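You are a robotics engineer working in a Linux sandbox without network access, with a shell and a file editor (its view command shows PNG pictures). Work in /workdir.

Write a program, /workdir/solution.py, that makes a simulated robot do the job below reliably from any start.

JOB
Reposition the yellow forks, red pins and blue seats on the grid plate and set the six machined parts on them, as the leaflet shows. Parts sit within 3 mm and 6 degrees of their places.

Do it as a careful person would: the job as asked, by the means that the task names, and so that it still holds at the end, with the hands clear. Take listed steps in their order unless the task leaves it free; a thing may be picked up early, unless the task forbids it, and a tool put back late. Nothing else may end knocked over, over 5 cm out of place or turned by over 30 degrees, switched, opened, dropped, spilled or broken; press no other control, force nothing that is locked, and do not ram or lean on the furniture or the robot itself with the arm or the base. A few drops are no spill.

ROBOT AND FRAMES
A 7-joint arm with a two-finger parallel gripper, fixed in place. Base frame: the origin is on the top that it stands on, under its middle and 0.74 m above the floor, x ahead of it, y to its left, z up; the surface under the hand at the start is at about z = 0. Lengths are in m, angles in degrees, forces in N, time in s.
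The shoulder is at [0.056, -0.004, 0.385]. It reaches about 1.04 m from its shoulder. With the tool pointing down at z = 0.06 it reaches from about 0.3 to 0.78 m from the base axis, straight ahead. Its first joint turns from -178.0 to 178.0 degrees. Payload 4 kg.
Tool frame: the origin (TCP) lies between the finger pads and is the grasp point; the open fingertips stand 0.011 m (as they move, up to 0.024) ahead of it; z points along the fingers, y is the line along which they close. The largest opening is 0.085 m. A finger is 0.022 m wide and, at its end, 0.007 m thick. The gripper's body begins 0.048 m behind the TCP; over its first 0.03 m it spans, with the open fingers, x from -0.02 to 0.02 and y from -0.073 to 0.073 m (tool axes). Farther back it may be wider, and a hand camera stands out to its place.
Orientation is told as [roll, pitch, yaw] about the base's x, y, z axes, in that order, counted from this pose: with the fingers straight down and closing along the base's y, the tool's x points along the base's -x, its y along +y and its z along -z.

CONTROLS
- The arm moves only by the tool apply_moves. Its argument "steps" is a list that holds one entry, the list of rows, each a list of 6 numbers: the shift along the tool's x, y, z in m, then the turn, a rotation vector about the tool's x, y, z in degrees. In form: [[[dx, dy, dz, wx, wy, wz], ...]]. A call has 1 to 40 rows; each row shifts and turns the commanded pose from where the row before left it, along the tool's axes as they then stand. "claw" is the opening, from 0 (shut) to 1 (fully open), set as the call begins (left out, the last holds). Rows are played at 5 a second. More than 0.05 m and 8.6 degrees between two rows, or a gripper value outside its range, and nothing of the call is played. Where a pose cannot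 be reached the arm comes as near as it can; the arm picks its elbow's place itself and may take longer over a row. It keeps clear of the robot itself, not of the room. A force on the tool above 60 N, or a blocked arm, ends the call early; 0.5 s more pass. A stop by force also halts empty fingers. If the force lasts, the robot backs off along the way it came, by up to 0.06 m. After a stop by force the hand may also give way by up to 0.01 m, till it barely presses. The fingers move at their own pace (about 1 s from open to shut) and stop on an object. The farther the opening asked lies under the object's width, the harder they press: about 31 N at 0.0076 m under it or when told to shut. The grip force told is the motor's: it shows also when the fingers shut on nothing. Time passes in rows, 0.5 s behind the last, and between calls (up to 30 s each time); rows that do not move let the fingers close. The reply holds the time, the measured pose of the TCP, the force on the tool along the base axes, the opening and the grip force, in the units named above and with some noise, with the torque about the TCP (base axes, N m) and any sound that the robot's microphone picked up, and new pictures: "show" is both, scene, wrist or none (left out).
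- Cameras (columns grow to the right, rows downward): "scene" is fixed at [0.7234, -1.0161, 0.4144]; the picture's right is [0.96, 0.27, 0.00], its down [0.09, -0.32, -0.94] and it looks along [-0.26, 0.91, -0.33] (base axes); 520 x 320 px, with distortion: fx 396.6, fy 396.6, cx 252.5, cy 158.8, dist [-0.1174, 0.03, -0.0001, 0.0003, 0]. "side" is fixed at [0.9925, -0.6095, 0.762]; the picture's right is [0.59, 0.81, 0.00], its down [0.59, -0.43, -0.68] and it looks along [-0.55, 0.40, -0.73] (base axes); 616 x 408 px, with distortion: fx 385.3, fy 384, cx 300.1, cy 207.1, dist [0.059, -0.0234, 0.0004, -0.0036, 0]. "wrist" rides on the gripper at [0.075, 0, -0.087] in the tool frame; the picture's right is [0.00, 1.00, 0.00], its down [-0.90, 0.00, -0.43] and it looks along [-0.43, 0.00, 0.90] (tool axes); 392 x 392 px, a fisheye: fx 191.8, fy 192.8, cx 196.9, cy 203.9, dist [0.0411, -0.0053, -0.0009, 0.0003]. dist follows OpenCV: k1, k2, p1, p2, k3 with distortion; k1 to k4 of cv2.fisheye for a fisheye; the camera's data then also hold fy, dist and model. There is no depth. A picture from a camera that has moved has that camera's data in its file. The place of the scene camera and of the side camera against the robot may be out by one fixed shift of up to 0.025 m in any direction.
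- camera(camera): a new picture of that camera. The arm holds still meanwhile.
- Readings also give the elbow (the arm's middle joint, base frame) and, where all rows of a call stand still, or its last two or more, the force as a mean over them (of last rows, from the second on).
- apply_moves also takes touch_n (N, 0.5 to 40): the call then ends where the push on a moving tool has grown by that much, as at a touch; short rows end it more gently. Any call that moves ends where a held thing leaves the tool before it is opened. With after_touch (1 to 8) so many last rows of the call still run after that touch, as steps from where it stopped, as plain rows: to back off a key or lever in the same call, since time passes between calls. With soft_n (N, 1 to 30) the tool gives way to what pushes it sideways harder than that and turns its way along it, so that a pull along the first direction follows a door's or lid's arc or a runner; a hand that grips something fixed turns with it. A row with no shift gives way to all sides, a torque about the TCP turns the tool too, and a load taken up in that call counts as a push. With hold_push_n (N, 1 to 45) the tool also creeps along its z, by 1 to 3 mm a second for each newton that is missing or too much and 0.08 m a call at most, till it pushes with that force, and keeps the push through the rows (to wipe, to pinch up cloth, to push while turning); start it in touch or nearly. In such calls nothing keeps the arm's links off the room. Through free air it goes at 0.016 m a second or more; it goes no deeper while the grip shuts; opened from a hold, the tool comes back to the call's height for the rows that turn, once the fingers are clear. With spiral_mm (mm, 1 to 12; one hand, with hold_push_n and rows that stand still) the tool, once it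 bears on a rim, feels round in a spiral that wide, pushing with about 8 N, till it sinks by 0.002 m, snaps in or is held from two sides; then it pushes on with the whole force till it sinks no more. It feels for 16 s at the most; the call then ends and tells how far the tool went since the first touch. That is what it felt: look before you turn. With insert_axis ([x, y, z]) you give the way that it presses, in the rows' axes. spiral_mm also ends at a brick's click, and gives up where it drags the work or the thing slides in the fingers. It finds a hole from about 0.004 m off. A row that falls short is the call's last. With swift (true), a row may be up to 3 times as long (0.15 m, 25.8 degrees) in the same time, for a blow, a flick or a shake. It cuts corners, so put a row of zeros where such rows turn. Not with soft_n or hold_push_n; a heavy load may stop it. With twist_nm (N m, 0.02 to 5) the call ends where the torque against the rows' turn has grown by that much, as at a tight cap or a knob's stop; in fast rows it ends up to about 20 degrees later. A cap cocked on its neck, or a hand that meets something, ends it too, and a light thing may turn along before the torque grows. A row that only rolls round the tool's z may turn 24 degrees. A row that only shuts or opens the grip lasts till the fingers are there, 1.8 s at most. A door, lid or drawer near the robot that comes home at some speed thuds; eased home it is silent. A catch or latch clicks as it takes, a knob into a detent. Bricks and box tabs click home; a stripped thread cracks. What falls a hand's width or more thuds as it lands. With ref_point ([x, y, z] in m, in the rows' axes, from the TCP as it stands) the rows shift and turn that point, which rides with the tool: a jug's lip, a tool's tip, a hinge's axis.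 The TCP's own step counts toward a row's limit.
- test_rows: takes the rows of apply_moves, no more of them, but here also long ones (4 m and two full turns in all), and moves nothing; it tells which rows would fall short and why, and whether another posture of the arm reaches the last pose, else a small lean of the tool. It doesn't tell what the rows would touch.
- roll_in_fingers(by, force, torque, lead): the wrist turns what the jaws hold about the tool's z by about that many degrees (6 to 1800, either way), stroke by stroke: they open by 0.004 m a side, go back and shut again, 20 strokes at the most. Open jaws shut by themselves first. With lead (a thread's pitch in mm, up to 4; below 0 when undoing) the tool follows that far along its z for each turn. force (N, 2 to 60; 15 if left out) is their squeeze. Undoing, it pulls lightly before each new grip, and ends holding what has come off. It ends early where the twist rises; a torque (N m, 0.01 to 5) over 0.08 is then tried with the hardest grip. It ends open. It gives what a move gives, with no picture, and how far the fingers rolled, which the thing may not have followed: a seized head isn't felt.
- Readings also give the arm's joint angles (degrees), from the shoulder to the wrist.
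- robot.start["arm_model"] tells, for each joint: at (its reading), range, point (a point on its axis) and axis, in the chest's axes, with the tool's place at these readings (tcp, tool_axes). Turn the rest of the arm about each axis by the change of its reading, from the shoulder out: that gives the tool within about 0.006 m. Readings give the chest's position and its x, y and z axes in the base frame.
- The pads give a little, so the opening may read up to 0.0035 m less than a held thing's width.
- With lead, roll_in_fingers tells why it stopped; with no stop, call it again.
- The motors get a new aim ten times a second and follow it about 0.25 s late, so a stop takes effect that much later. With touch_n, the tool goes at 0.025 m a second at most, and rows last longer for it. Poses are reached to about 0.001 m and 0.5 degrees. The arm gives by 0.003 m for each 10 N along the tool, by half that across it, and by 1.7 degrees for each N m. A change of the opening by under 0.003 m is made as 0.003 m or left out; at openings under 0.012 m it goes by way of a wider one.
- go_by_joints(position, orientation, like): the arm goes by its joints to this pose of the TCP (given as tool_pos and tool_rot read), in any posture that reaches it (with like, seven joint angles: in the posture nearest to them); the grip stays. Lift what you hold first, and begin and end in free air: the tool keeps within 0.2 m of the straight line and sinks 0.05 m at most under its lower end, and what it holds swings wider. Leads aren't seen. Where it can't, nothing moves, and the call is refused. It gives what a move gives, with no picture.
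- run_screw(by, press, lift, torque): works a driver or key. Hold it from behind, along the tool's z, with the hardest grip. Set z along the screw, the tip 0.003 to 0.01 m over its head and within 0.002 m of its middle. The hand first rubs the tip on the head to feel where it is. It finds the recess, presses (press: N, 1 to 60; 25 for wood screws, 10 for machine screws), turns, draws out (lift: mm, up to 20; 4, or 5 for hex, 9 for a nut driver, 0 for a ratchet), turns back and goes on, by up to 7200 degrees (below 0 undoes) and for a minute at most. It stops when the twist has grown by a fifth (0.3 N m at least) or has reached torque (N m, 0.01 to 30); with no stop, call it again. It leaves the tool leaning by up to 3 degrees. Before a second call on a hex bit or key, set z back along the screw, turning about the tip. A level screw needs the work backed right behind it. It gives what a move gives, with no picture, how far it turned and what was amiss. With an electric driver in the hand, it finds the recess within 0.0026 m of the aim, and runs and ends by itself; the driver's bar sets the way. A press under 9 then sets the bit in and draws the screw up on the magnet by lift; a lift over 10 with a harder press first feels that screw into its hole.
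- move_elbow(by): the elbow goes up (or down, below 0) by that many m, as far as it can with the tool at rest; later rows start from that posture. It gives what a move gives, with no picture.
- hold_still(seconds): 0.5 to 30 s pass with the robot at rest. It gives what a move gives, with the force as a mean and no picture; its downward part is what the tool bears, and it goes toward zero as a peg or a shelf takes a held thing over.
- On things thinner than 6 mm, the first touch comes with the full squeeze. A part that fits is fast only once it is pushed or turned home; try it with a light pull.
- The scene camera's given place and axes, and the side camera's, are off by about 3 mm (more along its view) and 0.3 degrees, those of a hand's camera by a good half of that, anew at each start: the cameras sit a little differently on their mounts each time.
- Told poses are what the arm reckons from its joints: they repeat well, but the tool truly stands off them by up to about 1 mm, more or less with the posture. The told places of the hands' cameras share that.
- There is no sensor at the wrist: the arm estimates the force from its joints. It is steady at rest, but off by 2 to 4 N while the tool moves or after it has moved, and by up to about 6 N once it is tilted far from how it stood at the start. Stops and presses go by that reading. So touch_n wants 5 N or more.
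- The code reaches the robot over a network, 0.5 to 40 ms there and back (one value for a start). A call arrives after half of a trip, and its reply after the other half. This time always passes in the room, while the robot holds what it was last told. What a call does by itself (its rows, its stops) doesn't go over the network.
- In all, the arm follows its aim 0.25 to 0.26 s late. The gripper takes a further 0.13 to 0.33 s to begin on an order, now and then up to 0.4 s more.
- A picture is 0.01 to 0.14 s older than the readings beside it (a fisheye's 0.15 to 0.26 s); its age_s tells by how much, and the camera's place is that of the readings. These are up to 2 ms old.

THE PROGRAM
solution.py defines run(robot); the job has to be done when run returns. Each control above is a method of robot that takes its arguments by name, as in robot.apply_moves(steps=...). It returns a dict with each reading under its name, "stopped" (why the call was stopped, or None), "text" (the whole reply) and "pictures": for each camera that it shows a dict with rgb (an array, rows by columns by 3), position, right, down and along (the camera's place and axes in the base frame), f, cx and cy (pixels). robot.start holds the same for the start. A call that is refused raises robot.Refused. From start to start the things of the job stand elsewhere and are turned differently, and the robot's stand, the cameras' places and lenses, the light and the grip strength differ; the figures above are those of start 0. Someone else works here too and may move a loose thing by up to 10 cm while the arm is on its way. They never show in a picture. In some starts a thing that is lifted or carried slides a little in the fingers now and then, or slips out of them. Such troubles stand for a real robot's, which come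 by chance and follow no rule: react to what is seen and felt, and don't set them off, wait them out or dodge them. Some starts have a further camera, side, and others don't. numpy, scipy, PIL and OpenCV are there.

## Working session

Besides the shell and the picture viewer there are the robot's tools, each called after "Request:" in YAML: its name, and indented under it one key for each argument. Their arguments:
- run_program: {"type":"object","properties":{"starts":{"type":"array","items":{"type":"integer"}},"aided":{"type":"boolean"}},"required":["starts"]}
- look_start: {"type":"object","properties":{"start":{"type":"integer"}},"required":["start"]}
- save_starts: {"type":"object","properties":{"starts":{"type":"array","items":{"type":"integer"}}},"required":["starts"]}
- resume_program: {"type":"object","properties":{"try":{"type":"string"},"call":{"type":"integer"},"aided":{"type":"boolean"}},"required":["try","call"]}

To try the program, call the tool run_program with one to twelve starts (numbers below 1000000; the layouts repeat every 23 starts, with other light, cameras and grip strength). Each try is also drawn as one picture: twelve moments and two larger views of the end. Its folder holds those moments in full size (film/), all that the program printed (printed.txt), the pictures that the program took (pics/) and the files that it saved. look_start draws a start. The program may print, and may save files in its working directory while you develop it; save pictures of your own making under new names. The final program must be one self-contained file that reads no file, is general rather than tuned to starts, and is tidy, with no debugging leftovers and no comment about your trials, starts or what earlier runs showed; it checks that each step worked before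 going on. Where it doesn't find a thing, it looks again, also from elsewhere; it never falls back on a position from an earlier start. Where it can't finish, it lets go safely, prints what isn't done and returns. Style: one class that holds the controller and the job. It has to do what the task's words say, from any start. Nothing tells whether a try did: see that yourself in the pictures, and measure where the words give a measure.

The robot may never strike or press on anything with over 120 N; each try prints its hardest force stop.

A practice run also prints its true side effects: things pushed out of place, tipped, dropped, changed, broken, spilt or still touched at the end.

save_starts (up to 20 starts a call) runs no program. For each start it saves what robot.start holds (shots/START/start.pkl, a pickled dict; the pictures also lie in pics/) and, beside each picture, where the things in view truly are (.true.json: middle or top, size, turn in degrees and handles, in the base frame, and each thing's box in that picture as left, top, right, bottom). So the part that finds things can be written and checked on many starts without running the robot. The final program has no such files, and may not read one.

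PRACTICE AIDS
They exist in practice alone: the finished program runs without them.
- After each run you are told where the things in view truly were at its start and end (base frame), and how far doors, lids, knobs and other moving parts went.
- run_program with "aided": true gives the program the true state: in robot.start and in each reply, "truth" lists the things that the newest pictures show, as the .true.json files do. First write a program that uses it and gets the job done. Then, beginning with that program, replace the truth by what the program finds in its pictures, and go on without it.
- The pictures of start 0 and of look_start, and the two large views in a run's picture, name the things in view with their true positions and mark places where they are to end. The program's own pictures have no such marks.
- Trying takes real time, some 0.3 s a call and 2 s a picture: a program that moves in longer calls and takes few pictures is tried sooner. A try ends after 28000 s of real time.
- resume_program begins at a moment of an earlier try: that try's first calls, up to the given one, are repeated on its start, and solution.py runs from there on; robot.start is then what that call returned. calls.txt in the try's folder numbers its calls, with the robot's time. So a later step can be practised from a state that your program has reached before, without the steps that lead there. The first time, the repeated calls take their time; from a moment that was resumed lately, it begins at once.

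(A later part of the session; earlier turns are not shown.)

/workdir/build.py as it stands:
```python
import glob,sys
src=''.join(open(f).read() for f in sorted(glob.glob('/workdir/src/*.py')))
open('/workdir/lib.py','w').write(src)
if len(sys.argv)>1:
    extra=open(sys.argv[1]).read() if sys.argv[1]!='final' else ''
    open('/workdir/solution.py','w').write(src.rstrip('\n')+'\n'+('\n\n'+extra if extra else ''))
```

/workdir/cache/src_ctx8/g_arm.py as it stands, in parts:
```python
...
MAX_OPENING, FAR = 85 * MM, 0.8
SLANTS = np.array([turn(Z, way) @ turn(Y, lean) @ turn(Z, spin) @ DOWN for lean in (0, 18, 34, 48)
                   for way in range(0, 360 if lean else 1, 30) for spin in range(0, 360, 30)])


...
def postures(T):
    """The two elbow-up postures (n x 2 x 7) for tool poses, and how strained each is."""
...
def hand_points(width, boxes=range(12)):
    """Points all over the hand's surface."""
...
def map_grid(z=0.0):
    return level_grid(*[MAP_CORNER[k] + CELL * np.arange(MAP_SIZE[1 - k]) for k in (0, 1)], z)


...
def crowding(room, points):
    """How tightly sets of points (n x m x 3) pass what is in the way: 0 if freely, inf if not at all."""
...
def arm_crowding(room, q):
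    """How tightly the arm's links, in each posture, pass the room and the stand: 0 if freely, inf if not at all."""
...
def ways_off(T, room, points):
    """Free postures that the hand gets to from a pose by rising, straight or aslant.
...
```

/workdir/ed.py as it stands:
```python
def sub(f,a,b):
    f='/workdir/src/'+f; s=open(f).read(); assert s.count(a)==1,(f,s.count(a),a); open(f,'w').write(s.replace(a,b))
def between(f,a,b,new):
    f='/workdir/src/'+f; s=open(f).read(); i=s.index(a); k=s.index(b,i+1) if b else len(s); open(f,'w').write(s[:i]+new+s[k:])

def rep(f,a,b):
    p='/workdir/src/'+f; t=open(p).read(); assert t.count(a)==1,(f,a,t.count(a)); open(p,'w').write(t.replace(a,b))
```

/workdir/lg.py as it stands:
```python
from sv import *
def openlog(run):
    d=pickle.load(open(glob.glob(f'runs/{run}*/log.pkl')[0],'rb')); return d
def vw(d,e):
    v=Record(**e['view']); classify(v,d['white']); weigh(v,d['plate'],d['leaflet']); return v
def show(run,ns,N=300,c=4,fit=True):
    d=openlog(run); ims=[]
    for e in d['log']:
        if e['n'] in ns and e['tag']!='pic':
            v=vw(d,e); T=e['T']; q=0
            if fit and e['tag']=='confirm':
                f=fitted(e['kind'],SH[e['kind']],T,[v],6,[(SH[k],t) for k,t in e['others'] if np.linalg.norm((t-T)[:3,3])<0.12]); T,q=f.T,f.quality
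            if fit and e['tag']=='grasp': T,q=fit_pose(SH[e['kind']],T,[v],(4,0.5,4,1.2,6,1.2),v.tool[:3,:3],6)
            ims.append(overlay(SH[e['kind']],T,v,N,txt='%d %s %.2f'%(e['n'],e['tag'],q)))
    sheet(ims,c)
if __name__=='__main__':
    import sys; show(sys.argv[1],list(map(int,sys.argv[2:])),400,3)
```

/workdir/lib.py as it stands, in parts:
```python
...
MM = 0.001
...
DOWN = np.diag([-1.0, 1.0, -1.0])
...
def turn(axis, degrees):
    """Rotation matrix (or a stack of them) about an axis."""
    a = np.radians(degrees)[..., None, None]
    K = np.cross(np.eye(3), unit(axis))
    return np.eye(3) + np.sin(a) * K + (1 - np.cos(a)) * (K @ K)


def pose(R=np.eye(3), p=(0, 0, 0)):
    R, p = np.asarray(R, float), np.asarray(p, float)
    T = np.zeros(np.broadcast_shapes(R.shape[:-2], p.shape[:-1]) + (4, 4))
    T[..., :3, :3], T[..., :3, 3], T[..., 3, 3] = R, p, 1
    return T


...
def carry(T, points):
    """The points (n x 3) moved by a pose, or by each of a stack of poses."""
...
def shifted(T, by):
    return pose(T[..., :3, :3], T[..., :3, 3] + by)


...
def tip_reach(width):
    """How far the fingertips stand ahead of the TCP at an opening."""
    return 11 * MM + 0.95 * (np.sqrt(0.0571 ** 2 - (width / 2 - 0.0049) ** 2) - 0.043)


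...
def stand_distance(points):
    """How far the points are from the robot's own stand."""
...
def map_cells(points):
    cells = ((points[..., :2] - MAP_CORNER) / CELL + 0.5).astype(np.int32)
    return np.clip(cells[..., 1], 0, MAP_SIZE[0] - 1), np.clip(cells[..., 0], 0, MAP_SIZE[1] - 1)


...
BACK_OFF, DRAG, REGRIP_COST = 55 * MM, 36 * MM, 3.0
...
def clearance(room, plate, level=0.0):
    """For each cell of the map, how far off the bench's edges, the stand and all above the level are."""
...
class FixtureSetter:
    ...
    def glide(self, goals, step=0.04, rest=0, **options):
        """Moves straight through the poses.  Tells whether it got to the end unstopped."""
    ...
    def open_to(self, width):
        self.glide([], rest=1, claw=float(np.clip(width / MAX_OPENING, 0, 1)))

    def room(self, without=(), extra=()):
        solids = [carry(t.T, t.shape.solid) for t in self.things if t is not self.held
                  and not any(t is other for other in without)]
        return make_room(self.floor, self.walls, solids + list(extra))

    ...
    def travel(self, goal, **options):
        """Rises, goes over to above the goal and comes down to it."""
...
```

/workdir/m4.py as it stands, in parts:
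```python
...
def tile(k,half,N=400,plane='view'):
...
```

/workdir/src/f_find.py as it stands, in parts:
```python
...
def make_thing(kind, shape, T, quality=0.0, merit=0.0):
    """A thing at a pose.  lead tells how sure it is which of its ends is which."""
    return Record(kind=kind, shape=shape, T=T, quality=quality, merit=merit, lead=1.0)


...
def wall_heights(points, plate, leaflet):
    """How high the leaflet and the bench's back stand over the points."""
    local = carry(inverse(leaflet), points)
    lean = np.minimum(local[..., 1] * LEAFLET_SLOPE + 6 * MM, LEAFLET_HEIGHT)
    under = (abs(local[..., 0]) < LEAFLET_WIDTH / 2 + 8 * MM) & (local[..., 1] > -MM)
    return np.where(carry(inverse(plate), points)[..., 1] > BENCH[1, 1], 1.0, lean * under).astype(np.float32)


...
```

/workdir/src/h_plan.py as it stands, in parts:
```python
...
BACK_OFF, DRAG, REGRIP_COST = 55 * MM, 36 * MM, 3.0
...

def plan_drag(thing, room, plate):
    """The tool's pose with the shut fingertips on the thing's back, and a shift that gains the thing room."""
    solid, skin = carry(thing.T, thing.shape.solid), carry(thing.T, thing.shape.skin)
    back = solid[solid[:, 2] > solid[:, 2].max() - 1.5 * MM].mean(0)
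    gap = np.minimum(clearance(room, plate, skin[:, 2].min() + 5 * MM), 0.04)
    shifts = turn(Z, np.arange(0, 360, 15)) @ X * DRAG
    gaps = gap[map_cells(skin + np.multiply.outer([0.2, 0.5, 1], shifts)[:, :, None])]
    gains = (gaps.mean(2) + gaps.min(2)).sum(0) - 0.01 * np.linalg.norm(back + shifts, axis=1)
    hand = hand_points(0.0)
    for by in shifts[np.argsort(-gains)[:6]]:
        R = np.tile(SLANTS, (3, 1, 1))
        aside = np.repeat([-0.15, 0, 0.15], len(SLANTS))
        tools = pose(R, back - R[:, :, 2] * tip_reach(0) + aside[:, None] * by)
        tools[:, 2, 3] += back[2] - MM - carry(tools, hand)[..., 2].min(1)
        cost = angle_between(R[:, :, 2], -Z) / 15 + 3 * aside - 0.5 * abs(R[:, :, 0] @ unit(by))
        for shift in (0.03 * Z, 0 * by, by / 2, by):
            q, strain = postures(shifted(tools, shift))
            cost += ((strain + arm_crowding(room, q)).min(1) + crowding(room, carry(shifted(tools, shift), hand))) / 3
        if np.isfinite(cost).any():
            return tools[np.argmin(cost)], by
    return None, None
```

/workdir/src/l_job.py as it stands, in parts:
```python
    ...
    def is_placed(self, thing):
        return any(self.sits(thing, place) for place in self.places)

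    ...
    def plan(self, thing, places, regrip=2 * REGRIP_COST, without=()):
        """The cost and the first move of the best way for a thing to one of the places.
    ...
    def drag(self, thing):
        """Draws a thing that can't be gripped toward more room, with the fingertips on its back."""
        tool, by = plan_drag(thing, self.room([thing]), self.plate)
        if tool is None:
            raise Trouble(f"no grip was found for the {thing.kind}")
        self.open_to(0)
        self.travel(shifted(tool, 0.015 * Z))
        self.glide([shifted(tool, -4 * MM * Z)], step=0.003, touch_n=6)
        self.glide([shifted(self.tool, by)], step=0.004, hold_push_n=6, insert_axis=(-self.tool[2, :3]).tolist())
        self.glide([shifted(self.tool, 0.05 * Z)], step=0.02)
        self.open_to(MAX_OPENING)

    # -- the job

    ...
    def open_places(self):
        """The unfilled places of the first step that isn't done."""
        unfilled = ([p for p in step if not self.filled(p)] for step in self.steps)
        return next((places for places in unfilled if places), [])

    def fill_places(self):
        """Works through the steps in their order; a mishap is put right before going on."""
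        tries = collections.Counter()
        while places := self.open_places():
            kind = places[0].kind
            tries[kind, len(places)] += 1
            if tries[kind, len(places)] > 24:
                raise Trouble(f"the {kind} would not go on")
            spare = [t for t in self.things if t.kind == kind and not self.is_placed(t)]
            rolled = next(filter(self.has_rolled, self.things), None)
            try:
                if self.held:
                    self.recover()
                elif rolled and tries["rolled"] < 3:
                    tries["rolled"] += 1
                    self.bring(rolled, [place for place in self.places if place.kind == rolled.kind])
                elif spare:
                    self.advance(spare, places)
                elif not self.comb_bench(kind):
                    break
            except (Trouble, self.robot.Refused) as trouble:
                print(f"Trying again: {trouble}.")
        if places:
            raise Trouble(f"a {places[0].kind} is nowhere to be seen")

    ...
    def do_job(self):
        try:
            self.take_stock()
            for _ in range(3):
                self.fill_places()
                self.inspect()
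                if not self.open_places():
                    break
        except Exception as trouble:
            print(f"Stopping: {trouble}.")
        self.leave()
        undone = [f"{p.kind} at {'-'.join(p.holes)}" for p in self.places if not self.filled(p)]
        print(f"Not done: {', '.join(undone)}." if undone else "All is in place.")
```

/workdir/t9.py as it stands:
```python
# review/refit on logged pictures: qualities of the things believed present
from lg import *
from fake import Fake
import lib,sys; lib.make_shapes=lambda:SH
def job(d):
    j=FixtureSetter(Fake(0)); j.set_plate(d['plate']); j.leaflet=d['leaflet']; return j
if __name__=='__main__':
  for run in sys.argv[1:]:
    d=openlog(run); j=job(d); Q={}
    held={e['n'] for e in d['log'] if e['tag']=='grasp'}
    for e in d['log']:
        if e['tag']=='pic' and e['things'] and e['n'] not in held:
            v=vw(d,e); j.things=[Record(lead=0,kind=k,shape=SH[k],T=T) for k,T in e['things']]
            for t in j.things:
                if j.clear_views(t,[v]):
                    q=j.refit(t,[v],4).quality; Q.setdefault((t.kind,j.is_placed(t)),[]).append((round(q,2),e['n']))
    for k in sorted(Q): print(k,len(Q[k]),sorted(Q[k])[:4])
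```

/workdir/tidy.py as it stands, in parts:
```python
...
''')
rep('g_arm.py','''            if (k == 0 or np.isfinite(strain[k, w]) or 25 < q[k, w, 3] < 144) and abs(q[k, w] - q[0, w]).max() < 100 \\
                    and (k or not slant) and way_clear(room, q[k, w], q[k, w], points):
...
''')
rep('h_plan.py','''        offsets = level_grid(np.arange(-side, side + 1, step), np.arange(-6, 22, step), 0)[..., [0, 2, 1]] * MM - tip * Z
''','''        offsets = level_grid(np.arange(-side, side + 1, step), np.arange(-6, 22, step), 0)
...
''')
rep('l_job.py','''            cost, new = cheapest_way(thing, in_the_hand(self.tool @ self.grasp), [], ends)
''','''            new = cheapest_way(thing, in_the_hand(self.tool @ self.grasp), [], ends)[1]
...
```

```bash
cd /workdir && export OMP_NUM_THREADS=1 OPENBLAS_NUM_THREADS=1 && rm -rf cache/src_ctx9 && cp -r src cache/src_ctx9 && python3 - <<'E'
from ed import rep
rep('g_arm.py','''SLANTS = np.array([turn(Z, way) @ turn(Y, lean) @ turn(Z, spin) @ DOWN for lean in (0, 18, 34, 48)
                   for way in range(0, 360 if lean else 1, 30) for spin in range(0, 360, 30)])
''','''SLANTS, LOW_SLANTS = (np.array([turn(Z, way) @ turn(Y, lean) @ turn(Z, spin) @ DOWN for lean in leans
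                                for way in range(0, 360 if lean else 1, 30) for spin in range(0, 360, 30)])
                      for leans in ((0, 18, 34, 48), (56, 63, 70)))
''')
rep('h_plan.py','''    for by in shifts[np.argsort(-gains)[:6]]:
        R = np.tile(SLANTS, (3, 1, 1))
        aside = np.repeat([-0.15, 0, 0.15], len(SLANTS))
''','''    for slants, by in itertools.product((SLANTS, LOW_SLANTS), shifts[np.argsort(-gains)[:6]]):
        R = np.tile(slants, (3, 1, 1))
        aside = np.repeat([-0.15, 0, 0.15], len(slants))
''')
rep('h_plan.py','''        for shift in (0.03 * Z, 0 * by, by / 2, by):
            q, strain = postures(shifted(tools, shift))
            cost += ((strain + arm_crowding(room, q)).min(1) + crowding(room, carry(shifted(tools, shift), hand))) / 3
''','''        for T in [shifted(tools, shift) for shift in (0 * by, by / 2, by)] + list(way_onto(tools)):
            q, strain = postures(T)
            cost += ((strain + arm_crowding(room, q)).min(1) + crowding(room, carry(T, hand))) / 4
''')
rep('h_plan.py','''def plan_drag(thing, room, plate):
''','''def way_onto(tool):
    """Two poses by which the fingertips come onto a thing's back: drawn back, then just over it."""
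    over = shifted(tool, 6 * MM * Z)
    return over @ pose(p=-BACK_OFF * Z), over


def plan_drag(thing, room, plate):
''')
rep('l_job.py','''        self.travel(shifted(tool, 0.015 * Z))
        self.glide([shifted(tool, -4 * MM * Z)], step=0.003, touch_n=6)
''','''        back, over = way_onto(tool)
        self.travel(back)
        self.glide([over], step=0.012)
        self.glide([shifted(tool, -4 * MM * Z)], step=0.003, touch_n=6)
''')
rep('l_job.py','''        self.glide([shifted(self.tool, 0.05 * Z)], step=0.02)
        self.open_to(MAX_OPENING)

    # -- the job''','''        self.glide(way_onto(shifted(self.tool, 4 * MM * Z))[::-1], step=0.015)
        self.open_to(MAX_OPENING)

    # -- the job''')
E
python3 build.py x_dbg.py; cat > t66.py <<'E'
from t9 import *
import time
np.set_printoptions(precision=3,suppress=True,linewidth=180)
d=openlog('034_start157'); j=job(d); j.walls=wall_heights(map_grid(),j.plate,j.leaflet)
j.things=[make_thing(k,SH[k],T) for k,T in d['things']]
p=[t for t in j.things if t.kind=='seat' and not j.is_placed(t)][0]; print(p.T)
for it in range(3):
    t0=time.time(); tool,by=plan_drag(p,j.room([p]),j.plate); print(time.time()-t0,tool,by)
    if tool is None: break
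    print(postures(tool), [ (round(c,2),s) for c,q,s in ways_off(way_onto(tool)[0],j.room(),hand_points(0.0)[::2])])
    p.T=shifted(p.T,by*0.5); print('plan',j.plan(p,j.open_places())[0])
E
python3 t66.py
```

```text
[[ 0.94   0.     0.34   0.112]
 [ 0.34  -0.    -0.94   0.059]
 [-0.     1.    -0.     0.019]
 [ 0.     0.     0.     1.   ]]
22.68755578994751 None None
```

```bash
cd /workdir && export OMP_NUM_THREADS=1 OPENBLAS_NUM_THREADS=1 && cat > t67.py <<'E'
from t9 import *
np.set_printoptions(precision=3,suppress=True,linewidth=180)
d=openlog('034_start157'); j=job(d); j.walls=wall_heights(map_grid(),j.plate,j.leaflet)
j.things=[make_thing(k,SH[k],T) for k,T in d['things']]
thing=[t for t in j.things if t.kind=='seat' and not j.is_placed(t)][0]; room=j.room([thing]); plate=j.plate
solid, skin = carry(thing.T, thing.shape.solid), carry(thing.T, thing.shape.skin)
back = solid[solid[:, 2] > solid[:, 2].max() - 1.5 * MM].mean(0); print(back)
gap = np.minimum(clearance(room, plate, skin[:, 2].min() + 5 * MM), 0.04)
shifts = turn(Z, np.arange(0, 360, 15)) @ X * DRAG
gaps = gap[map_cells(skin + np.multiply.outer([0.2, 0.5, 1], shifts)[:, :, None])]
gains = (gaps.mean(2) + gaps.min(2)).sum(0) - 0.01 * np.linalg.norm(back + shifts, axis=1)
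print(gains); hand=hand_points(0.0)
by=shifts[0]
R=np.r_[SLANTS,LOW_SLANTS]; tools = pose(R, back - R[:, :, 2] * tip_reach(0)); tools[:, 2, 3] += back[2] - MM - carry(tools, hand)[..., 2].min(1)
q,strain=postures(tools); a=np.isfinite(strain).any(1); b=np.isfinite(arm_crowding(room,q)+strain).any(1); sd=stand_distance(carry(tools,hand)).min(1)
print(a.sum(),b.sum(),(sd>0.005).sum())
for k in np.argsort(-sd)[:14]: print(R[k][:,2],R[k][:,0],round(sd[k],4),a[k],b[k],q[k,0].round(0),tools[k,:3,3])
E
python3 t67.py
```

```text
[0.12  0.037 0.037]
[ 0.004  0.003  0.002 -0.    -0.001 -0.002 -0.001 -0.001 -0.001 -0.001 -0.001 -0.001 -0.001 -0.001 -0.001 -0.001 -0.001 -0.001 -0.001 -0.001 -0.001 -0.     0.002  0.003]
438 317 0
[-0.94   0.    -0.342] [-0.342  0.     0.94 ] 0.0032 False False [   6.   77.    0.  109.   -6.   64. -179.] [0.143 0.037 0.059]
[-0.891  0.    -0.454] [-0.454  0.     0.891] 0.0021 False False [   6.   73.    0.  115.   -6.   55. -179.] [0.141 0.037 0.057]
[-0.814 -0.47  -0.342] [-0.296 -0.171  0.94 ] 0.002 False False [  30.   77.    0.  108.   -0.   65. -180.] [0.14  0.048 0.059]
[-0.772 -0.446 -0.454] [-0.59   0.236  0.772] 0.0018 True True [ 30.  72.   0. 114.  -0.  57. 150.] [0.139 0.047 0.06 ]
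[-0.829  0.    -0.559] [-0.559  0.     0.829] 0.0011 False False [   6.   68.    0.  121.   -7.   47. -179.] [0.14  0.037 0.059]
[-0.743  0.    -0.669] [-0.  1.  0.] 0.0002 True True [  7.  63.   0. 129.  -9.  36.  92.] [0.138 0.037 0.058]
[-0.743  0.    -0.669] [-0. -1.  0.] 0.0002 True True [  7.  63.   0. 129.  -9.  36. -88.] [0.138 0.037 0.058]
[-0.829  0.    -0.559] [ 0.559 -0.    -0.829] 0.0002 True True [  6.  66.   0. 122.  -7.  47.   1.] [0.14  0.037 0.069]
[-0.718 -0.415 -0.559] [-0.669  0.191  0.718] 0.0001 True True [ 30.  68.   0. 120.  -0.  48. 150.] [0.137 0.047 0.061]
[-0.743  0.    -0.669] [ 0.669 -0.    -0.743] 0.0 True True [  7.  63.   0. 129.  -9.  36.   2.] [0.138 0.037 0.06 ]
[-0.743  0.    -0.669] [-0.669  0.     0.743] 0.0 False False [   7.   63.    0.  129.   -9.   36. -178.] [0.138 0.037 0.06 ]
[-0.814 -0.47  -0.342] [-0.285  0.836 -0.47 ] 0.0 True True [ 30.  74.   0. 110.  -0.  66.  60.] [0.14  0.048 0.084]
[-0.814 -0.47  -0.342] [-0.5    0.866  0.   ] 0.0 True True [ 30.  74.   0. 110.  -0.  66.  90.] [0.14  0.048 0.083]
[-0.47  -0.814 -0.342] [-0.171 -0.296  0.94 ] 0.0 False False [ 55.  77.   0. 109.   5.  64. 179.] [0.131 0.056 0.059]
```

```bash
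cd /workdir && export OMP_NUM_THREADS=1 OPENBLAS_NUM_THREADS=1 && cp cache/src_ctx9/*.py src/ && grep -n "times_lost(thing) > 1" -A1 src/l_job.py && python3 build.py final && python3 -m py_compile solution.py && awk 'length>120' solution.py | wc -l && wc -l solution.py && tail -6 solution.py && python3 -m pyflakes solution.py 2>&1 | head
```

```text
107:            if self.times_lost(thing) > 1:
108-                self.bans.append(move.pick)
0
2181 solution.py
        undone = [f"{p.kind} at {'-'.join(p.holes)}" for p in self.places if not self.filled(p)]
        print(f"Not done: {', '.join(undone)}." if undone else "All is in place.")


def run(robot):
    FixtureSetter(robot).do_job()
python3.13: No module named pyflakes
```

```bash
cd /workdir && export OMP_NUM_THREADS=1 OPENBLAS_NUM_THREADS=1 && python3 - <<'E'
from ed import rep
rep('l_job.py','''            except (Trouble, self.robot.Refused) as trouble:
                print(f"Trying again: {trouble}.")''','''            except Exception as trouble:
                print(f"Trying again: {trouble}.")''')
E
python3 build.py final && python3 -m py_compile solution.py && cp solution.py cache/solution_035.py && grep -c "DROP\|dbg\|truth" solution.py
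```

```text
0
```

Request:
run_program:
  starts: [1035,1036,1037,1038,1039,1040,1041,1042,1043,1044,1045,1046]

```text
start 1035: the program ran to its end; ended at 737 s after 384 calls; force stops 0; side effects: none; picture: runs/035_start1035/film.png
truly, at the start (base frame, m): yellow fork middle [0.406, -0.347, 0.018], turned 158.0 degrees; yellow fork middle [0.494, -0.363, 0.018], turned 58.0 degrees; red locating pin middle [0.661, -0.216, 0.031], turned -60.0 degrees; red locating pin middle [0.381, 0.068, 0.012], turned 53.0 degrees; red locating pin middle [0.424, -0.255, 0.024], turned 0.0 degrees; red locating pin middle [0.815, -0.209, 0.024], turned 173.0 degrees; blue seat middle [0.386, 0.125, 0.018], turned 133.0 degrees; blue seat middle [0.687, -0.073, 0.018], turned 69.0 degrees; blue seat middle [0.373, -0.198, 0.019], turned 137.0 degrees; brass shaft middle [0.292, 0.181, 0.012], turned -55.0 degrees; pillow block middle [0.324, 0.038, 0.022], turned 30.0 degrees; black tie bar middle [0.173, -0.025, 0.008], turned -50.0 degrees; brass bush middle [0.755, -0.405, 0.02], turned -8.0 degrees; steel bush middle [0.701, -0.358, 0.02], turned 176.0 degrees; nylon bush middle [0.861, -0.316, 0.02], turned -75.0 degrees; leaflet middle [0.785, 0.049, 0.133], turned -49.0 degrees
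truly, at the end (base frame, m): yellow fork middle [0.552, -0.065, 0.045], turned 45.0 degrees; yellow fork middle [0.473, 0.014, 0.045], turned -135.0 degrees; red locating pin middle [0.365, -0.088, 0.031], turned -59.0 degrees; red locating pin middle [0.534, -0.174, 0.031], turned 48.0 degrees; red locating pin middle [0.407, -0.131, 0.031], turned -149.0 degrees; red locating pin middle [0.449, -0.174, 0.031], turned 91.0 degrees; blue seat middle [0.661, -0.131, 0.025], turned 97.0 degrees; blue seat middle [0.746, -0.216, 0.025], turned 143.0 degrees; blue seat middle [0.661, -0.216, 0.025], turned -81.0 degrees; brass shaft middle [0.513, -0.025, 0.066], turned 135.0 degrees; pillow block middle [0.386, -0.11, 0.058], turned -46.0 degrees; black tie bar middle [0.492, -0.174, 0.044], turned -180.0 degrees; brass bush middle [0.662, -0.131, 0.052], turned -24.0 degrees; steel bush middle [0.661, -0.216, 0.052], turned 177.0 degrees; nylon bush middle [0.746, -0.216, 0.052], turned -105.0 degrees; leaflet middle [0.785, 0.049, 0.133], turned -49.0 degrees
All is in place.

start 1036: the program ran to its end; ended at 705 s after 365 calls; force stops 0; side effects: none; picture: runs/035_start1036/film.png
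truly, at the start (base frame, m): yellow fork middle [0.3, -0.049, 0.045], turned -180.0 degrees; yellow fork middle [0.3, -0.109, 0.045], turned -180.0 degrees; red locating pin middle [0.706, -0.17, 0.024], turned 17.0 degrees; red locating pin middle [0.477, 0.065, 0.024], turned 94.0 degrees; red locating pin middle [0.384, 0.031, 0.024], turned 28.0 degrees; red locating pin middle [0.644, -0.323, 0.012], turned 0.0 degrees; blue seat middle [0.876, -0.087, 0.018], turned -148.0 degrees; blue seat middle [0.77, 0.085, 0.018], turned 151.0 degrees; blue seat middle [0.332, 0.154, 0.018], turned 172.0 degrees; brass shaft middle [0.769, -0.189, 0.012], turned -94.0 degrees; pillow block middle [0.882, -0.211, 0.022], turned 157.0 degrees; black tie bar middle [0.713, -0.077, 0.008], turned 94.0 degrees; brass bush middle [0.396, 0.105, 0.02], turned 91.0 degrees; steel bush middle [0.189, 0.115, 0.02], turned 44.0 degrees; nylon bush middle [0.21, -0.239, 0.02], turned 143.0 degrees; leaflet middle [0.471, -0.452, 0.133], turned -177.0 degrees
truly, at the end (base frame, m): yellow fork middle [0.626, -0.195, 0.045], turned 91.0 degrees; yellow fork middle [0.514, -0.195, 0.045], turned -90.0 degrees; red locating pin middle [0.51, -0.045, 0.031], turned 59.0 degrees; red locating pin middle [0.571, -0.045, 0.031], turned 79.0 degrees; red locating pin middle [0.631, -0.046, 0.031], turned -79.0 degrees; red locating pin middle [0.45, -0.105, 0.031], turned -87.0 degrees; blue seat middle [0.27, -0.225, 0.025], turned 58.0 degrees; blue seat middle [0.33, -0.165, 0.025], turned -149.0 degrees; blue seat middle [0.39, -0.225, 0.025], turned 47.0 degrees; brass shaft middle [0.571, -0.195, 0.066], turned 0.0 degrees; pillow block middle [0.601, -0.046, 0.058], turned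 180.0 degrees; black tie bar middle [0.481, -0.074, 0.044], turned -135.0 degrees; brass bush middle [0.39, -0.226, 0.052], turned -18.0 degrees; steel bush middle [0.329, -0.166, 0.052], turned -105.0 degrees; nylon bush middle [0.271, -0.226, 0.052], turned 69.0 degrees; leaflet middle [0.471, -0.452, 0.133], turned -177.0 degrees
Trying again: the pin slipped.
Trying again: the pin slipped.
All is in place.

start 1037: the program ran to its end; ended at 693 s after 355 calls; force stops 0; side effects: none; picture: runs/035_start1037/film.png
truly, at the start (base frame, m): yellow fork middle [0.108, 0.407, 0.018], turned 108.0 degrees; yellow fork middle [0.3, 0.191, 0.045], turned 180.0 degrees; red locating pin middle [0.448, 0.027, 0.024], turned -89.0 degrees; red locating pin middle [0.715, 0.156, 0.024], turned -82.0 degrees; red locating pin middle [0.568, 0.018, 0.024], turned -18.0 degrees; red locating pin middle [0.521, 0.42, 0.024], turned -92.0 degrees; blue seat middle [0.453, 0.326, 0.019], turned 1.0 degrees; blue seat middle [0.689, 0.012, 0.019], turned 34.0 degrees; blue seat middle [0.359, 0.313, 0.018], turned 129.0 degrees; brass shaft middle [0.794, 0.054, 0.012], turned 102.0 degrees; pillow block middle [0.821, 0.178, 0.022], turned -159.0 degrees; black tie bar middle [0.784, 0.318, 0.008], turned -44.0 degrees; brass bush middle [0.054, 0.376, 0.02], turned -37.0 degrees; steel bush middle [0.202, 0.176, 0.02], turned -148.0 degrees; nylon bush middle [0.203, 0.093, 0.02], turned -161.0 degrees
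truly, at the end (base frame, m): yellow fork middle [0.626, 0.105, 0.045], turned 90.0 degrees; yellow fork middle [0.514, 0.105, 0.045], turned -90.0 degrees; red locating pin middle [0.63, 0.255, 0.031], turned 7.0 degrees; red locating pin middle [0.57, 0.255, 0.031], turned 26.0 degrees; red locating pin middle [0.51, 0.254, 0.031], turned -124.0 degrees; red locating pin middle [0.45, 0.194, 0.031], turned -64.0 degrees; blue seat middle [0.39, 0.075, 0.025], turned -160.0 degrees; blue seat middle [0.33, 0.135, 0.025], turned -147.0 degrees; blue seat middle [0.27, 0.075, 0.025], turned 40.0 degrees; brass shaft middle [0.571, 0.105, 0.066], turned 0.0 degrees; pillow block middle [0.6, 0.255, 0.058], turned 0.0 degrees; black tie bar middle [0.479, 0.224, 0.044], turned 45.0 degrees; brass bush middle [0.39, 0.075, 0.052], turned 39.0 degrees; steel bush middle [0.33, 0.136, 0.052], turned -89.0 degrees; nylon bush middle [0.269, 0.076, 0.052], turned -74.0 degrees; leaflet middle [0.537, -0.129, 0.133], turned -177.0 degrees
All is in place.

start 1038: the program ran to its end; ended at 804 s after 428 calls; force stops 0; side effects: none; picture: runs/035_start1038/film.png
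truly, at the start (base frame, m): yellow fork middle [0.221, 0.468, 0.018], turned 121.0 degrees; yellow fork middle [0.25, 0.241, 0.045], turned 180.0 degrees; red locating pin middle [0.168, 0.238, 0.024], turned -73.0 degrees; red locating pin middle [0.503, 0.078, 0.024], turned -12.0 degrees; red locating pin middle [0.466, 0.45, 0.024], turned 91.0 degrees; red locating pin middle [0.132, 0.392, 0.012], turned -56.0 degrees; blue seat middle [0.618, 0.446, 0.018], turned 2.0 degrees; blue seat middle [0.364, 0.379, 0.019], turned -2.0 degrees; blue seat middle [0.339, 0.069, 0.018], turned -19.0 degrees; brass shaft middle [0.82, 0.078, 0.012], turned 90.0 degrees; pillow block middle [0.7, 0.498, 0.022], turned -106.0 degrees; black tie bar middle [0.743, 0.208, 0.008], turned 166.0 degrees; brass bush middle [0.221, 0.376, 0.02], turned -17.0 degrees; steel bush middle [0.117, 0.431, 0.02], turned 7.0 degrees; nylon bush middle [0.098, 0.271, 0.02], turned -164.0 degrees
truly, at the end (base frame, m): yellow fork middle [0.576, 0.155, 0.045], turned 90.0 degrees; yellow fork middle [0.464, 0.155, 0.045], turned -90.0 degrees; red locating pin middle [0.58, 0.305, 0.031], turned 92.0 degrees; red locating pin middle [0.461, 0.305, 0.031], turned -101.0 degrees; red locating pin middle [0.401, 0.245, 0.031], turned 121.0 degrees; red locating pin middle [0.52, 0.305, 0.031], turned 106.0 degrees; blue seat middle [0.22, 0.125, 0.025], turned 106.0 degrees; blue seat middle [0.28, 0.185, 0.025], turned 72.0 degrees; blue seat middle [0.341, 0.125, 0.025], turned 10.0 degrees; brass shaft middle [0.521, 0.155, 0.066], turned 180.0 degrees; pillow block middle [0.551, 0.305, 0.058], turned 0.0 degrees; black tie bar middle [0.43, 0.276, 0.044], turned -135.0 degrees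; brass bush middle [0.341, 0.125, 0.052], turned -166.0 degrees; steel bush middle [0.28, 0.185, 0.052], turned 89.0 degrees; nylon bush middle [0.221, 0.126, 0.052], turned 167.0 degrees; leaflet middle [0.369, -0.088, 0.133], turned 179.0 degrees
Trying again: the pin slipped.
Trying again: the brass bush slipped.
Trying again: the steel bush slipped.
All is in place.

start 1039: the program ran to its end; ended at 98 s after 64 calls; force stops 0; side effects: none; picture: runs/035_start1039/film.png
truly, at the start (base frame, m): yellow fork middle [0.3, 0.301, 0.045], turned -180.0 degrees; yellow fork middle [0.419, 0.052, 0.011], turned 0.0 degrees; red locating pin middle [0.217, 0.257, 0.024], turned 144.0 degrees; red locating pin middle [0.175, 0.166, 0.012], turned -93.0 degrees; red locating pin middle [0.58, 0.438, 0.024], turned 48.0 degrees; red locating pin middle [0.395, 0.357, 0.024], turned 5.0 degrees; blue seat middle [0.653, 0.051, 0.019], turned -1.0 degrees; blue seat middle [0.79, 0.275, 0.018], turned -6.0 degrees; blue seat middle [0.512, 0.412, 0.018], turned 19.0 degrees; brass shaft middle [0.873, 0.171, 0.012], turned 132.0 degrees; pillow block middle [0.783, -0.024, 0.022], turned -154.0 degrees; black tie bar middle [0.813, 0.338, 0.008], turned 178.0 degrees; brass bush middle [0.09, 0.27, 0.02], turned -145.0 degrees; steel bush middle [0.401, 0.433, 0.02], turned 16.0 degrees; nylon bush middle [0.34, 0.392, 0.02], turned -167.0 degrees; leaflet middle [0.431, -0.087, 0.133], turned 177.0 degrees
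truly, at the end (base frame, m): yellow fork middle [0.3, 0.301, 0.045], turned -180.0 degrees; yellow fork middle [0.419, 0.052, 0.011], turned 0.0 degrees; red locating pin middle [0.217, 0.257, 0.024], turned 144.0 degrees; red locating pin middle [0.175, 0.166, 0.012], turned -93.0 degrees; red locating pin middle [0.58, 0.438, 0.024], turned 48.0 degrees; red locating pin middle [0.395, 0.357, 0.024], turned 5.0 degrees; blue seat middle [0.653, 0.051, 0.019], turned -1.0 degrees; blue seat middle [0.79, 0.275, 0.018], turned -6.0 degrees; blue seat middle [0.512, 0.412, 0.018], turned 19.0 degrees; brass shaft middle [0.873, 0.171, 0.012], turned 132.0 degrees; pillow block middle [0.783, -0.024, 0.022], turned -154.0 degrees; black tie bar middle [0.813, 0.338, 0.008], turned 178.0 degrees; brass bush middle [0.09, 0.27, 0.02], turned -145.0 degrees; steel bush middle [0.401, 0.433, 0.02], turned 16.0 degrees; nylon bush middle [0.34, 0.392, 0.02], turned -167.0 degrees
Stopping: need at least one array to concatenate.
Not done: fork at A3-A4, fork at C3-C4, pin at A1, pin at B1, pin at C1, pin at D2, seat at E4, seat at F3, seat at G4, pillow block at A1-B1, tie bar at C1-D2, shaft at A3-C4, brass bush at E4, steel bush at F3, nylon bush at G4.

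start 1040: the program ran to its end; ended at 816 s after 384 calls; force stops 0; side effects: none; picture: runs/035_start1040/film.png
truly, at the start (base frame, m): yellow fork middle [0.823, 0.212, 0.018], turned -77.0 degrees; yellow fork middle [0.714, 0.136, 0.028], turned 19.0 degrees; red locating pin middle [0.263, 0.513, 0.024], turned -46.0 degrees; red locating pin middle [0.225, 0.171, 0.012], turned -90.0 degrees; red locating pin middle [0.378, 0.104, 0.012], turned 0.0 degrees; red locating pin middle [0.264, 0.225, 0.024], turned 42.0 degrees; blue seat middle [0.606, 0.432, 0.018], turned 33.0 degrees; blue seat middle [0.366, 0.051, 0.018], turned 54.0 degrees; blue seat middle [0.462, 0.449, 0.019], turned -2.0 degrees; brass shaft middle [0.075, 0.261, 0.012], turned 1.0 degrees; pillow block middle [0.187, 0.533, 0.022], turned -71.0 degrees; black tie bar middle [0.262, 0.003, 0.008], turned 143.0 degrees; brass bush middle [0.515, 0.146, 0.02], turned -161.0 degrees; steel bush middle [0.826, 0.33, 0.02], turned 16.0 degrees; nylon bush middle [0.855, 0.128, 0.02], turned 168.0 degrees
truly, at the end (base frame, m): yellow fork middle [0.324, 0.345, 0.045], turned -90.0 degrees; yellow fork middle [0.436, 0.345, 0.045], turned 90.0 degrees; red locating pin middle [0.44, 0.196, 0.031], turned 131.0 degrees; red locating pin middle [0.5, 0.256, 0.031], turned 176.0 degrees; red locating pin middle [0.38, 0.195, 0.031], turned -93.0 degrees; red locating pin middle [0.32, 0.196, 0.031], turned 26.0 degrees; blue seat middle [0.68, 0.376, 0.025], turned -54.0 degrees; blue seat middle [0.56, 0.376, 0.025], turned 23.0 degrees; blue seat middle [0.62, 0.316, 0.025], turned -169.0 degrees; brass shaft middle [0.38, 0.344, 0.066], turned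 0.0 degrees; pillow block middle [0.349, 0.196, 0.058], turned 179.0 degrees; black tie bar middle [0.469, 0.226, 0.044], turned -135.0 degrees; brass bush middle [0.561, 0.376, 0.052], turned 125.0 degrees; steel bush middle [0.62, 0.316, 0.052], turned -30.0 degrees; nylon bush middle [0.681, 0.376, 0.052], turned -177.0 degrees; leaflet middle [0.519, 0.6, 0.133], turned -4.0 degrees
All is in place.

start 1041: the program ran to its end; ended at 884 s after 462 calls; force stops 0; side effects: none; picture: runs/035_start1041/film.png
truly, at the start (base frame, m): yellow fork middle [0.683, 0.001, 0.018], turned -48.0 degrees; yellow fork middle [0.75, 0.159, 0.045], turned 0.0 degrees; red locating pin middle [0.49, 0.0, 0.012], turned 19.0 degrees; red locating pin middle [0.655, 0.364, 0.012], turned -5.0 degrees; red locating pin middle [0.618, 0.03, 0.012], turned 117.0 degrees; red locating pin middle [0.863, 0.115, 0.024], turned -120.0 degrees; blue seat middle [0.384, 0.024, 0.019], turned 176.0 degrees; blue seat middle [0.374, 0.329, 0.018], turned 179.0 degrees; blue seat middle [0.582, 0.349, 0.019], turned -3.0 degrees; brass shaft middle [0.262, 0.441, 0.012], turned 26.0 degrees; pillow block middle [0.322, 0.151, 0.022], turned 95.0 degrees; black tie bar middle [0.265, 0.033, 0.008], turned -80.0 degrees; brass bush middle [0.791, -0.069, 0.02], turned 178.0 degrees; steel bush middle [0.928, 0.052, 0.02], turned 8.0 degrees; nylon bush middle [0.926, 0.168, 0.02], turned -23.0 degrees
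truly, at the end (base frame, m): yellow fork middle [0.424, 0.245, 0.045], turned -90.0 degrees; yellow fork middle [0.536, 0.245, 0.045], turned 90.0 degrees; red locating pin middle [0.6, 0.156, 0.031], turned 156.0 degrees; red locating pin middle [0.54, 0.095, 0.031], turned 87.0 degrees; red locating pin middle [0.42, 0.095, 0.031], turned 51.0 degrees; red locating pin middle [0.48, 0.095, 0.031], turned 167.0 degrees; blue seat middle [0.66, 0.276, 0.025], turned -52.0 degrees; blue seat middle [0.78, 0.276, 0.025], turned -104.0 degrees; blue seat middle [0.72, 0.216, 0.025], turned -145.0 degrees; brass shaft middle [0.48, 0.246, 0.066], turned 0.0 degrees; pillow block middle [0.45, 0.096, 0.058], turned 0.0 degrees; black tie bar middle [0.569, 0.126, 0.044], turned -135.0 degrees; brass bush middle [0.661, 0.276, 0.052], turned -77.0 degrees; steel bush middle [0.72, 0.216, 0.052], turned 180.0 degrees; nylon bush middle [0.78, 0.276, 0.052], turned -39.0 degrees; leaflet middle [0.609, 0.509, 0.133], turned 0.0 degrees
Trying again: the pin slipped.
Trying again: the brass bush slipped.
Trying again: the steel bush slipped.
All is in place.

start 1042: the program ran to its end; ended at 839 s after 419 calls; force stops 0; side effects: none; picture: runs/035_start1042/film.png
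truly, at the start (base frame, m): yellow fork middle [0.364, 0.214, 0.018], turned 176.0 degrees; yellow fork middle [0.431, 0.065, 0.045], turned -135.0 degrees; red locating pin middle [0.662, 0.053, 0.024], turned -62.0 degrees; red locating pin middle [0.628, 0.451, 0.024], turned 179.0 degrees; red locating pin middle [0.475, 0.275, 0.024], turned 11.0 degrees; red locating pin middle [0.349, 0.146, 0.012], turned -33.0 degrees; blue seat middle [0.825, 0.191, 0.019], turned 47.0 degrees; blue seat middle [0.561, 0.374, 0.018], turned 67.0 degrees; blue seat middle [0.258, 0.163, 0.018], turned -52.0 degrees; brass shaft middle [0.826, 0.402, 0.012], turned 151.0 degrees; pillow block middle [0.457, 0.378, 0.022], turned -54.0 degrees; black tie bar middle [0.548, 0.49, 0.008], turned 174.0 degrees; brass bush middle [0.325, -0.053, 0.02], turned -131.0 degrees; steel bush middle [0.317, 0.038, 0.02], turned -129.0 degrees; nylon bush middle [0.226, -0.02, 0.02], turned -108.0 degrees
truly, at the end (base frame, m): yellow fork middle [0.642, 0.155, 0.045], turned -45.0 degrees; yellow fork middle [0.722, 0.234, 0.045], turned 135.0 degrees; red locating pin middle [0.577, 0.301, 0.031], turned -167.0 degrees; red locating pin middle [0.619, 0.343, 0.031], turned 74.0 degrees; red locating pin middle [0.533, 0.259, 0.031], turned -146.0 degrees; red locating pin middle [0.534, 0.174, 0.031], turned 139.0 degrees; blue seat middle [0.576, 0.046, 0.025], turned 148.0 degrees; blue seat middle [0.492, -0.039, 0.025], turned 5.0 degrees; blue seat middle [0.491, 0.046, 0.025], turned 172.0 degrees; brass shaft middle [0.683, 0.194, 0.066], turned -135.0 degrees; pillow block middle [0.599, 0.322, 0.058], turned 45.0 degrees; black tie bar middle [0.534, 0.216, 0.044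], turned 90.0 degrees; brass bush middle [0.576, 0.046, 0.052], turned 129.0 degrees; steel bush middle [0.491, 0.045, 0.052], turned 127.0 degrees; nylon bush middle [0.491, -0.039, 0.052], turned 122.0 degrees; leaflet middle [0.734, -0.076, 0.133], turned -136.0 degrees
Trying again: the seat slipped.
All is in place.

start 1043: the program ran to its end; ended at 657 s after 354 calls; force stops 0; side effects: none; picture: runs/035_start1043/film.png
truly, at the start (base frame, m): yellow fork middle [0.7, -0.251, 0.045], turned 0.0 degrees; yellow fork middle [0.578, -0.34, 0.018], turned 103.0 degrees; red locating pin middle [0.372, -0.373, 0.024], turned 150.0 degrees; red locating pin middle [0.495, -0.022, 0.024], turned 122.0 degrees; red locating pin middle [0.68, -0.324, 0.024], turned -90.0 degrees; red locating pin middle [0.473, -0.361, 0.024], turned 49.0 degrees; blue seat middle [0.331, -0.004, 0.019], turned 5.0 degrees; blue seat middle [0.669, -0.002, 0.019], turned 1.0 degrees; blue seat middle [0.61, -0.135, 0.025], turned 0.0 degrees; brass shaft middle [0.106, -0.233, 0.012], turned -18.0 degrees; pillow block middle [0.2, -0.078, 0.022], turned 117.0 degrees; black tie bar middle [0.311, -0.445, 0.008], turned -106.0 degrees; brass bush middle [0.803, -0.222, 0.02], turned 128.0 degrees; steel bush middle [0.862, -0.382, 0.02], turned -142.0 degrees; nylon bush middle [0.873, -0.22, 0.02], turned -24.0 degrees; leaflet middle [0.638, 0.14, 0.133], turned 6.0 degrees
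truly, at the end (base frame, m): yellow fork middle [0.374, -0.104, 0.045], turned -90.0 degrees; yellow fork middle [0.486, -0.105, 0.045], turned 90.0 degrees; red locating pin middle [0.55, -0.195, 0.031], turned 13.0 degrees; red locating pin middle [0.49, -0.255, 0.031], turned 45.0 degrees; red locating pin middle [0.431, -0.254, 0.031], turned 58.0 degrees; red locating pin middle [0.37, -0.255, 0.031], turned 170.0 degrees; blue seat middle [0.73, -0.074, 0.025], turned -83.0 degrees; blue seat middle [0.67, -0.134, 0.025], turned -34.0 degrees; blue seat middle [0.61, -0.075, 0.025], turned -105.0 degrees; brass shaft middle [0.429, -0.105, 0.066], turned 0.0 degrees; pillow block middle [0.401, -0.255, 0.058], turned 180.0 degrees; black tie bar middle [0.52, -0.225, 0.044], turned -135.0 degrees; brass bush middle [0.61, -0.075, 0.052], turned -138.0 degrees; steel bush middle [0.67, -0.134, 0.052], turned -97.0 degrees; nylon bush middle [0.731, -0.075, 0.052], turned 36.0 degrees
All is in place.

start 1044: the program ran to its end; ended at 837 s after 391 calls; force stops 0; side effects: none; picture: runs/035_start1044/film.png
truly, at the start (base frame, m): yellow fork middle [0.75, 0.199, 0.045], turned 0.0 degrees; yellow fork middle [0.98, 0.1, 0.018], turned -56.0 degrees; red locating pin middle [0.311, 0.239, 0.024], turned -14.0 degrees; red locating pin middle [0.316, 0.158, 0.024], turned 7.0 degrees; red locating pin middle [0.532, 0.114, 0.012], turned 175.0 degrees; red locating pin middle [0.643, 0.124, 0.024], turned 92.0 degrees; blue seat middle [0.578, 0.429, 0.018], turned 40.0 degrees; blue seat middle [0.196, 0.391, 0.018], turned -12.0 degrees; blue seat middle [0.738, 0.446, 0.019], turned 6.0 degrees; brass shaft middle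 [0.218, 0.256, 0.012], turned -168.0 degrees; pillow block middle [0.299, 0.384, 0.022], turned -145.0 degrees; black tie bar middle [0.577, 0.049, 0.008], turned -61.0 degrees; brass bush middle [0.785, 0.046, 0.02], turned 150.0 degrees; steel bush middle [0.671, 0.075, 0.02], turned 81.0 degrees; nylon bush middle [0.855, 0.204, 0.02], turned 170.0 degrees; leaflet middle [0.726, 0.591, 0.133], turned -2.0 degrees
truly, at the end (base frame, m): yellow fork middle [0.536, 0.345, 0.045], turned 91.0 degrees; yellow fork middle [0.424, 0.345, 0.045], turned -90.0 degrees; red locating pin middle [0.48, 0.196, 0.031], turned -18.0 degrees; red locating pin middle [0.42, 0.195, 0.031], turned -22.0 degrees; red locating pin middle [0.54, 0.196, 0.031], turned -95.0 degrees; red locating pin middle [0.6, 0.255, 0.031], turned -162.0 degrees; blue seat middle [0.78, 0.375, 0.025], turned -37.0 degrees; blue seat middle [0.66, 0.376, 0.025], turned 49.0 degrees; blue seat middle [0.72, 0.315, 0.025], turned -37.0 degrees; brass shaft middle [0.48, 0.345, 0.066], turned -180.0 degrees; pillow block middle [0.451, 0.196, 0.058], turned -180.0 degrees; black tie bar middle [0.57, 0.225, 0.044], turned 45.0 degrees; brass bush middle [0.66, 0.376, 0.052], turned 93.0 degrees; steel bush middle [0.721, 0.315, 0.052], turned 80.0 degrees; nylon bush middle [0.78, 0.376, 0.052], turned 173.0 degrees; leaflet middle [0.726, 0.591, 0.133], turned -2.0 degrees
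All is in place.

start 1045: the program ran to its end; ended at 585 s after 308 calls; force stops 0; side effects: none; picture: runs/035_start1045/film.png
truly, at the start (base frame, m): yellow fork middle [0.35, 0.201, 0.045], turned 180.0 degrees; yellow fork middle [0.337, 0.277, 0.041], turned 132.0 degrees; red locating pin middle [0.666, -0.024, 0.024], turned 107.0 degrees; red locating pin middle [0.533, 0.3, 0.024], turned -13.0 degrees; red locating pin middle [0.738, 0.185, 0.024], turned 126.0 degrees; red locating pin middle [0.542, 0.391, 0.024], turned -166.0 degrees; blue seat middle [0.497, -0.049, 0.019], turned 3.0 degrees; blue seat middle [0.426, 0.265, 0.018], turned 67.0 degrees; blue seat middle [0.408, -0.029, 0.018], turned -33.0 degrees; brass shaft middle [0.876, 0.13, 0.012], turned -86.0 degrees; pillow block middle [0.783, 0.067, 0.022], turned 67.0 degrees; black tie bar middle [0.777, 0.306, 0.008], turned 144.0 degrees; brass bush middle [0.149, 0.268, 0.02], turned -122.0 degrees; steel bush middle [0.182, 0.159, 0.02], turned 177.0 degrees; nylon bush middle [0.282, -0.033, 0.02], turned 120.0 degrees; leaflet middle [0.406, -0.188, 0.133], turned -175.0 degrees
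truly, at the end (base frame, m): yellow fork middle [0.676, 0.054, 0.045], turned 90.0 degrees; yellow fork middle [0.564, 0.055, 0.045], turned -90.0 degrees; red locating pin middle [0.62, 0.205, 0.031], turned 15.0 degrees; red locating pin middle [0.501, 0.145, 0.031], turned -11.0 degrees; red locating pin middle [0.68, 0.205, 0.031], turned 124.0 degrees; red locating pin middle [0.561, 0.205, 0.031], turned -167.0 degrees; blue seat middle [0.38, 0.085, 0.025], turned -139.0 degrees; blue seat middle [0.32, 0.025, 0.025], turned -8.0 degrees; blue seat middle [0.44, 0.025, 0.025], turned -46.0 degrees; brass shaft middle [0.621, 0.055, 0.066], turned 180.0 degrees; pillow block middle [0.651, 0.206, 0.058], turned 180.0 degrees; black tie bar middle [0.531, 0.176, 0.044], turned 45.0 degrees; brass bush middle [0.44, 0.026, 0.052], turned -107.0 degrees; steel bush middle [0.38, 0.085, 0.052], turned -94.0 degrees; nylon bush middle [0.321, 0.025, 0.052], turned -165.0 degrees; leaflet middle [0.406, -0.188, 0.133], turned -175.0 degrees
All is in place.

start 1046: the program ran to its end; ended at 822 s after 394 calls; force stops 0; side effects: none; picture: runs/035_start1046/film.png
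truly, at the start (base frame, m): yellow fork middle [0.35, 0.251, 0.045], turned 180.0 degrees; yellow fork middle [0.35, 0.191, 0.045], turned 180.0 degrees; red locating pin middle [0.506, -0.001, 0.012], turned 178.0 degrees; red locating pin middle [0.543, 0.373, 0.024], turned -163.0 degrees; red locating pin middle [0.637, -0.007, 0.012], turned -180.0 degrees; red locating pin middle [0.269, 0.022, 0.024], turned 16.0 degrees; blue seat middle [0.453, -0.004, 0.019], turned 3.0 degrees; blue seat middle [0.735, -0.012, 0.018], turned -41.0 degrees; blue seat middle [0.301, 0.315, 0.018], turned -145.0 degrees; brass shaft middle [0.721, 0.317, 0.012], turned -175.0 degrees; pillow block middle [0.86, 0.103, 0.022], turned -15.0 degrees; black tie bar middle [0.772, 0.412, 0.008], turned -10.0 degrees; brass bush middle [0.382, 0.365, 0.02], turned 53.0 degrees; steel bush middle [0.253, 0.12, 0.02], turned 161.0 degrees; nylon bush middle [0.221, 0.329, 0.02], turned 145.0 degrees
truly, at the end (base frame, m): yellow fork middle [0.564, 0.105, 0.045], turned -90.0 degrees; yellow fork middle [0.676, 0.105, 0.045], turned 89.0 degrees; red locating pin middle [0.5, 0.195, 0.031], turned -65.0 degrees; red locating pin middle [0.62, 0.255, 0.031], turned 49.0 degrees; red locating pin middle [0.56, 0.255, 0.031], turned -71.0 degrees; red locating pin middle [0.68, 0.255, 0.031], turned 167.0 degrees; blue seat middle [0.38, 0.135, 0.025], turned -128.0 degrees; blue seat middle [0.32, 0.075, 0.025], turned -176.0 degrees; blue seat middle [0.44, 0.075, 0.025], turned -173.0 degrees; brass shaft middle [0.621, 0.105, 0.066], turned 180.0 degrees; pillow block middle [0.651, 0.256, 0.058], turned 0.0 degrees; black tie bar middle [0.531, 0.225, 0.044], turned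 45.0 degrees; brass bush middle [0.44, 0.076, 0.052], turned -175.0 degrees; steel bush middle [0.38, 0.135, 0.052], turned -95.0 degrees; nylon bush middle [0.32, 0.075, 0.052], turned 57.0 degrees; leaflet middle [0.432, -0.123, 0.133], turned 178.0 degrees
Trying again: the pin slipped.
All is in place.
```

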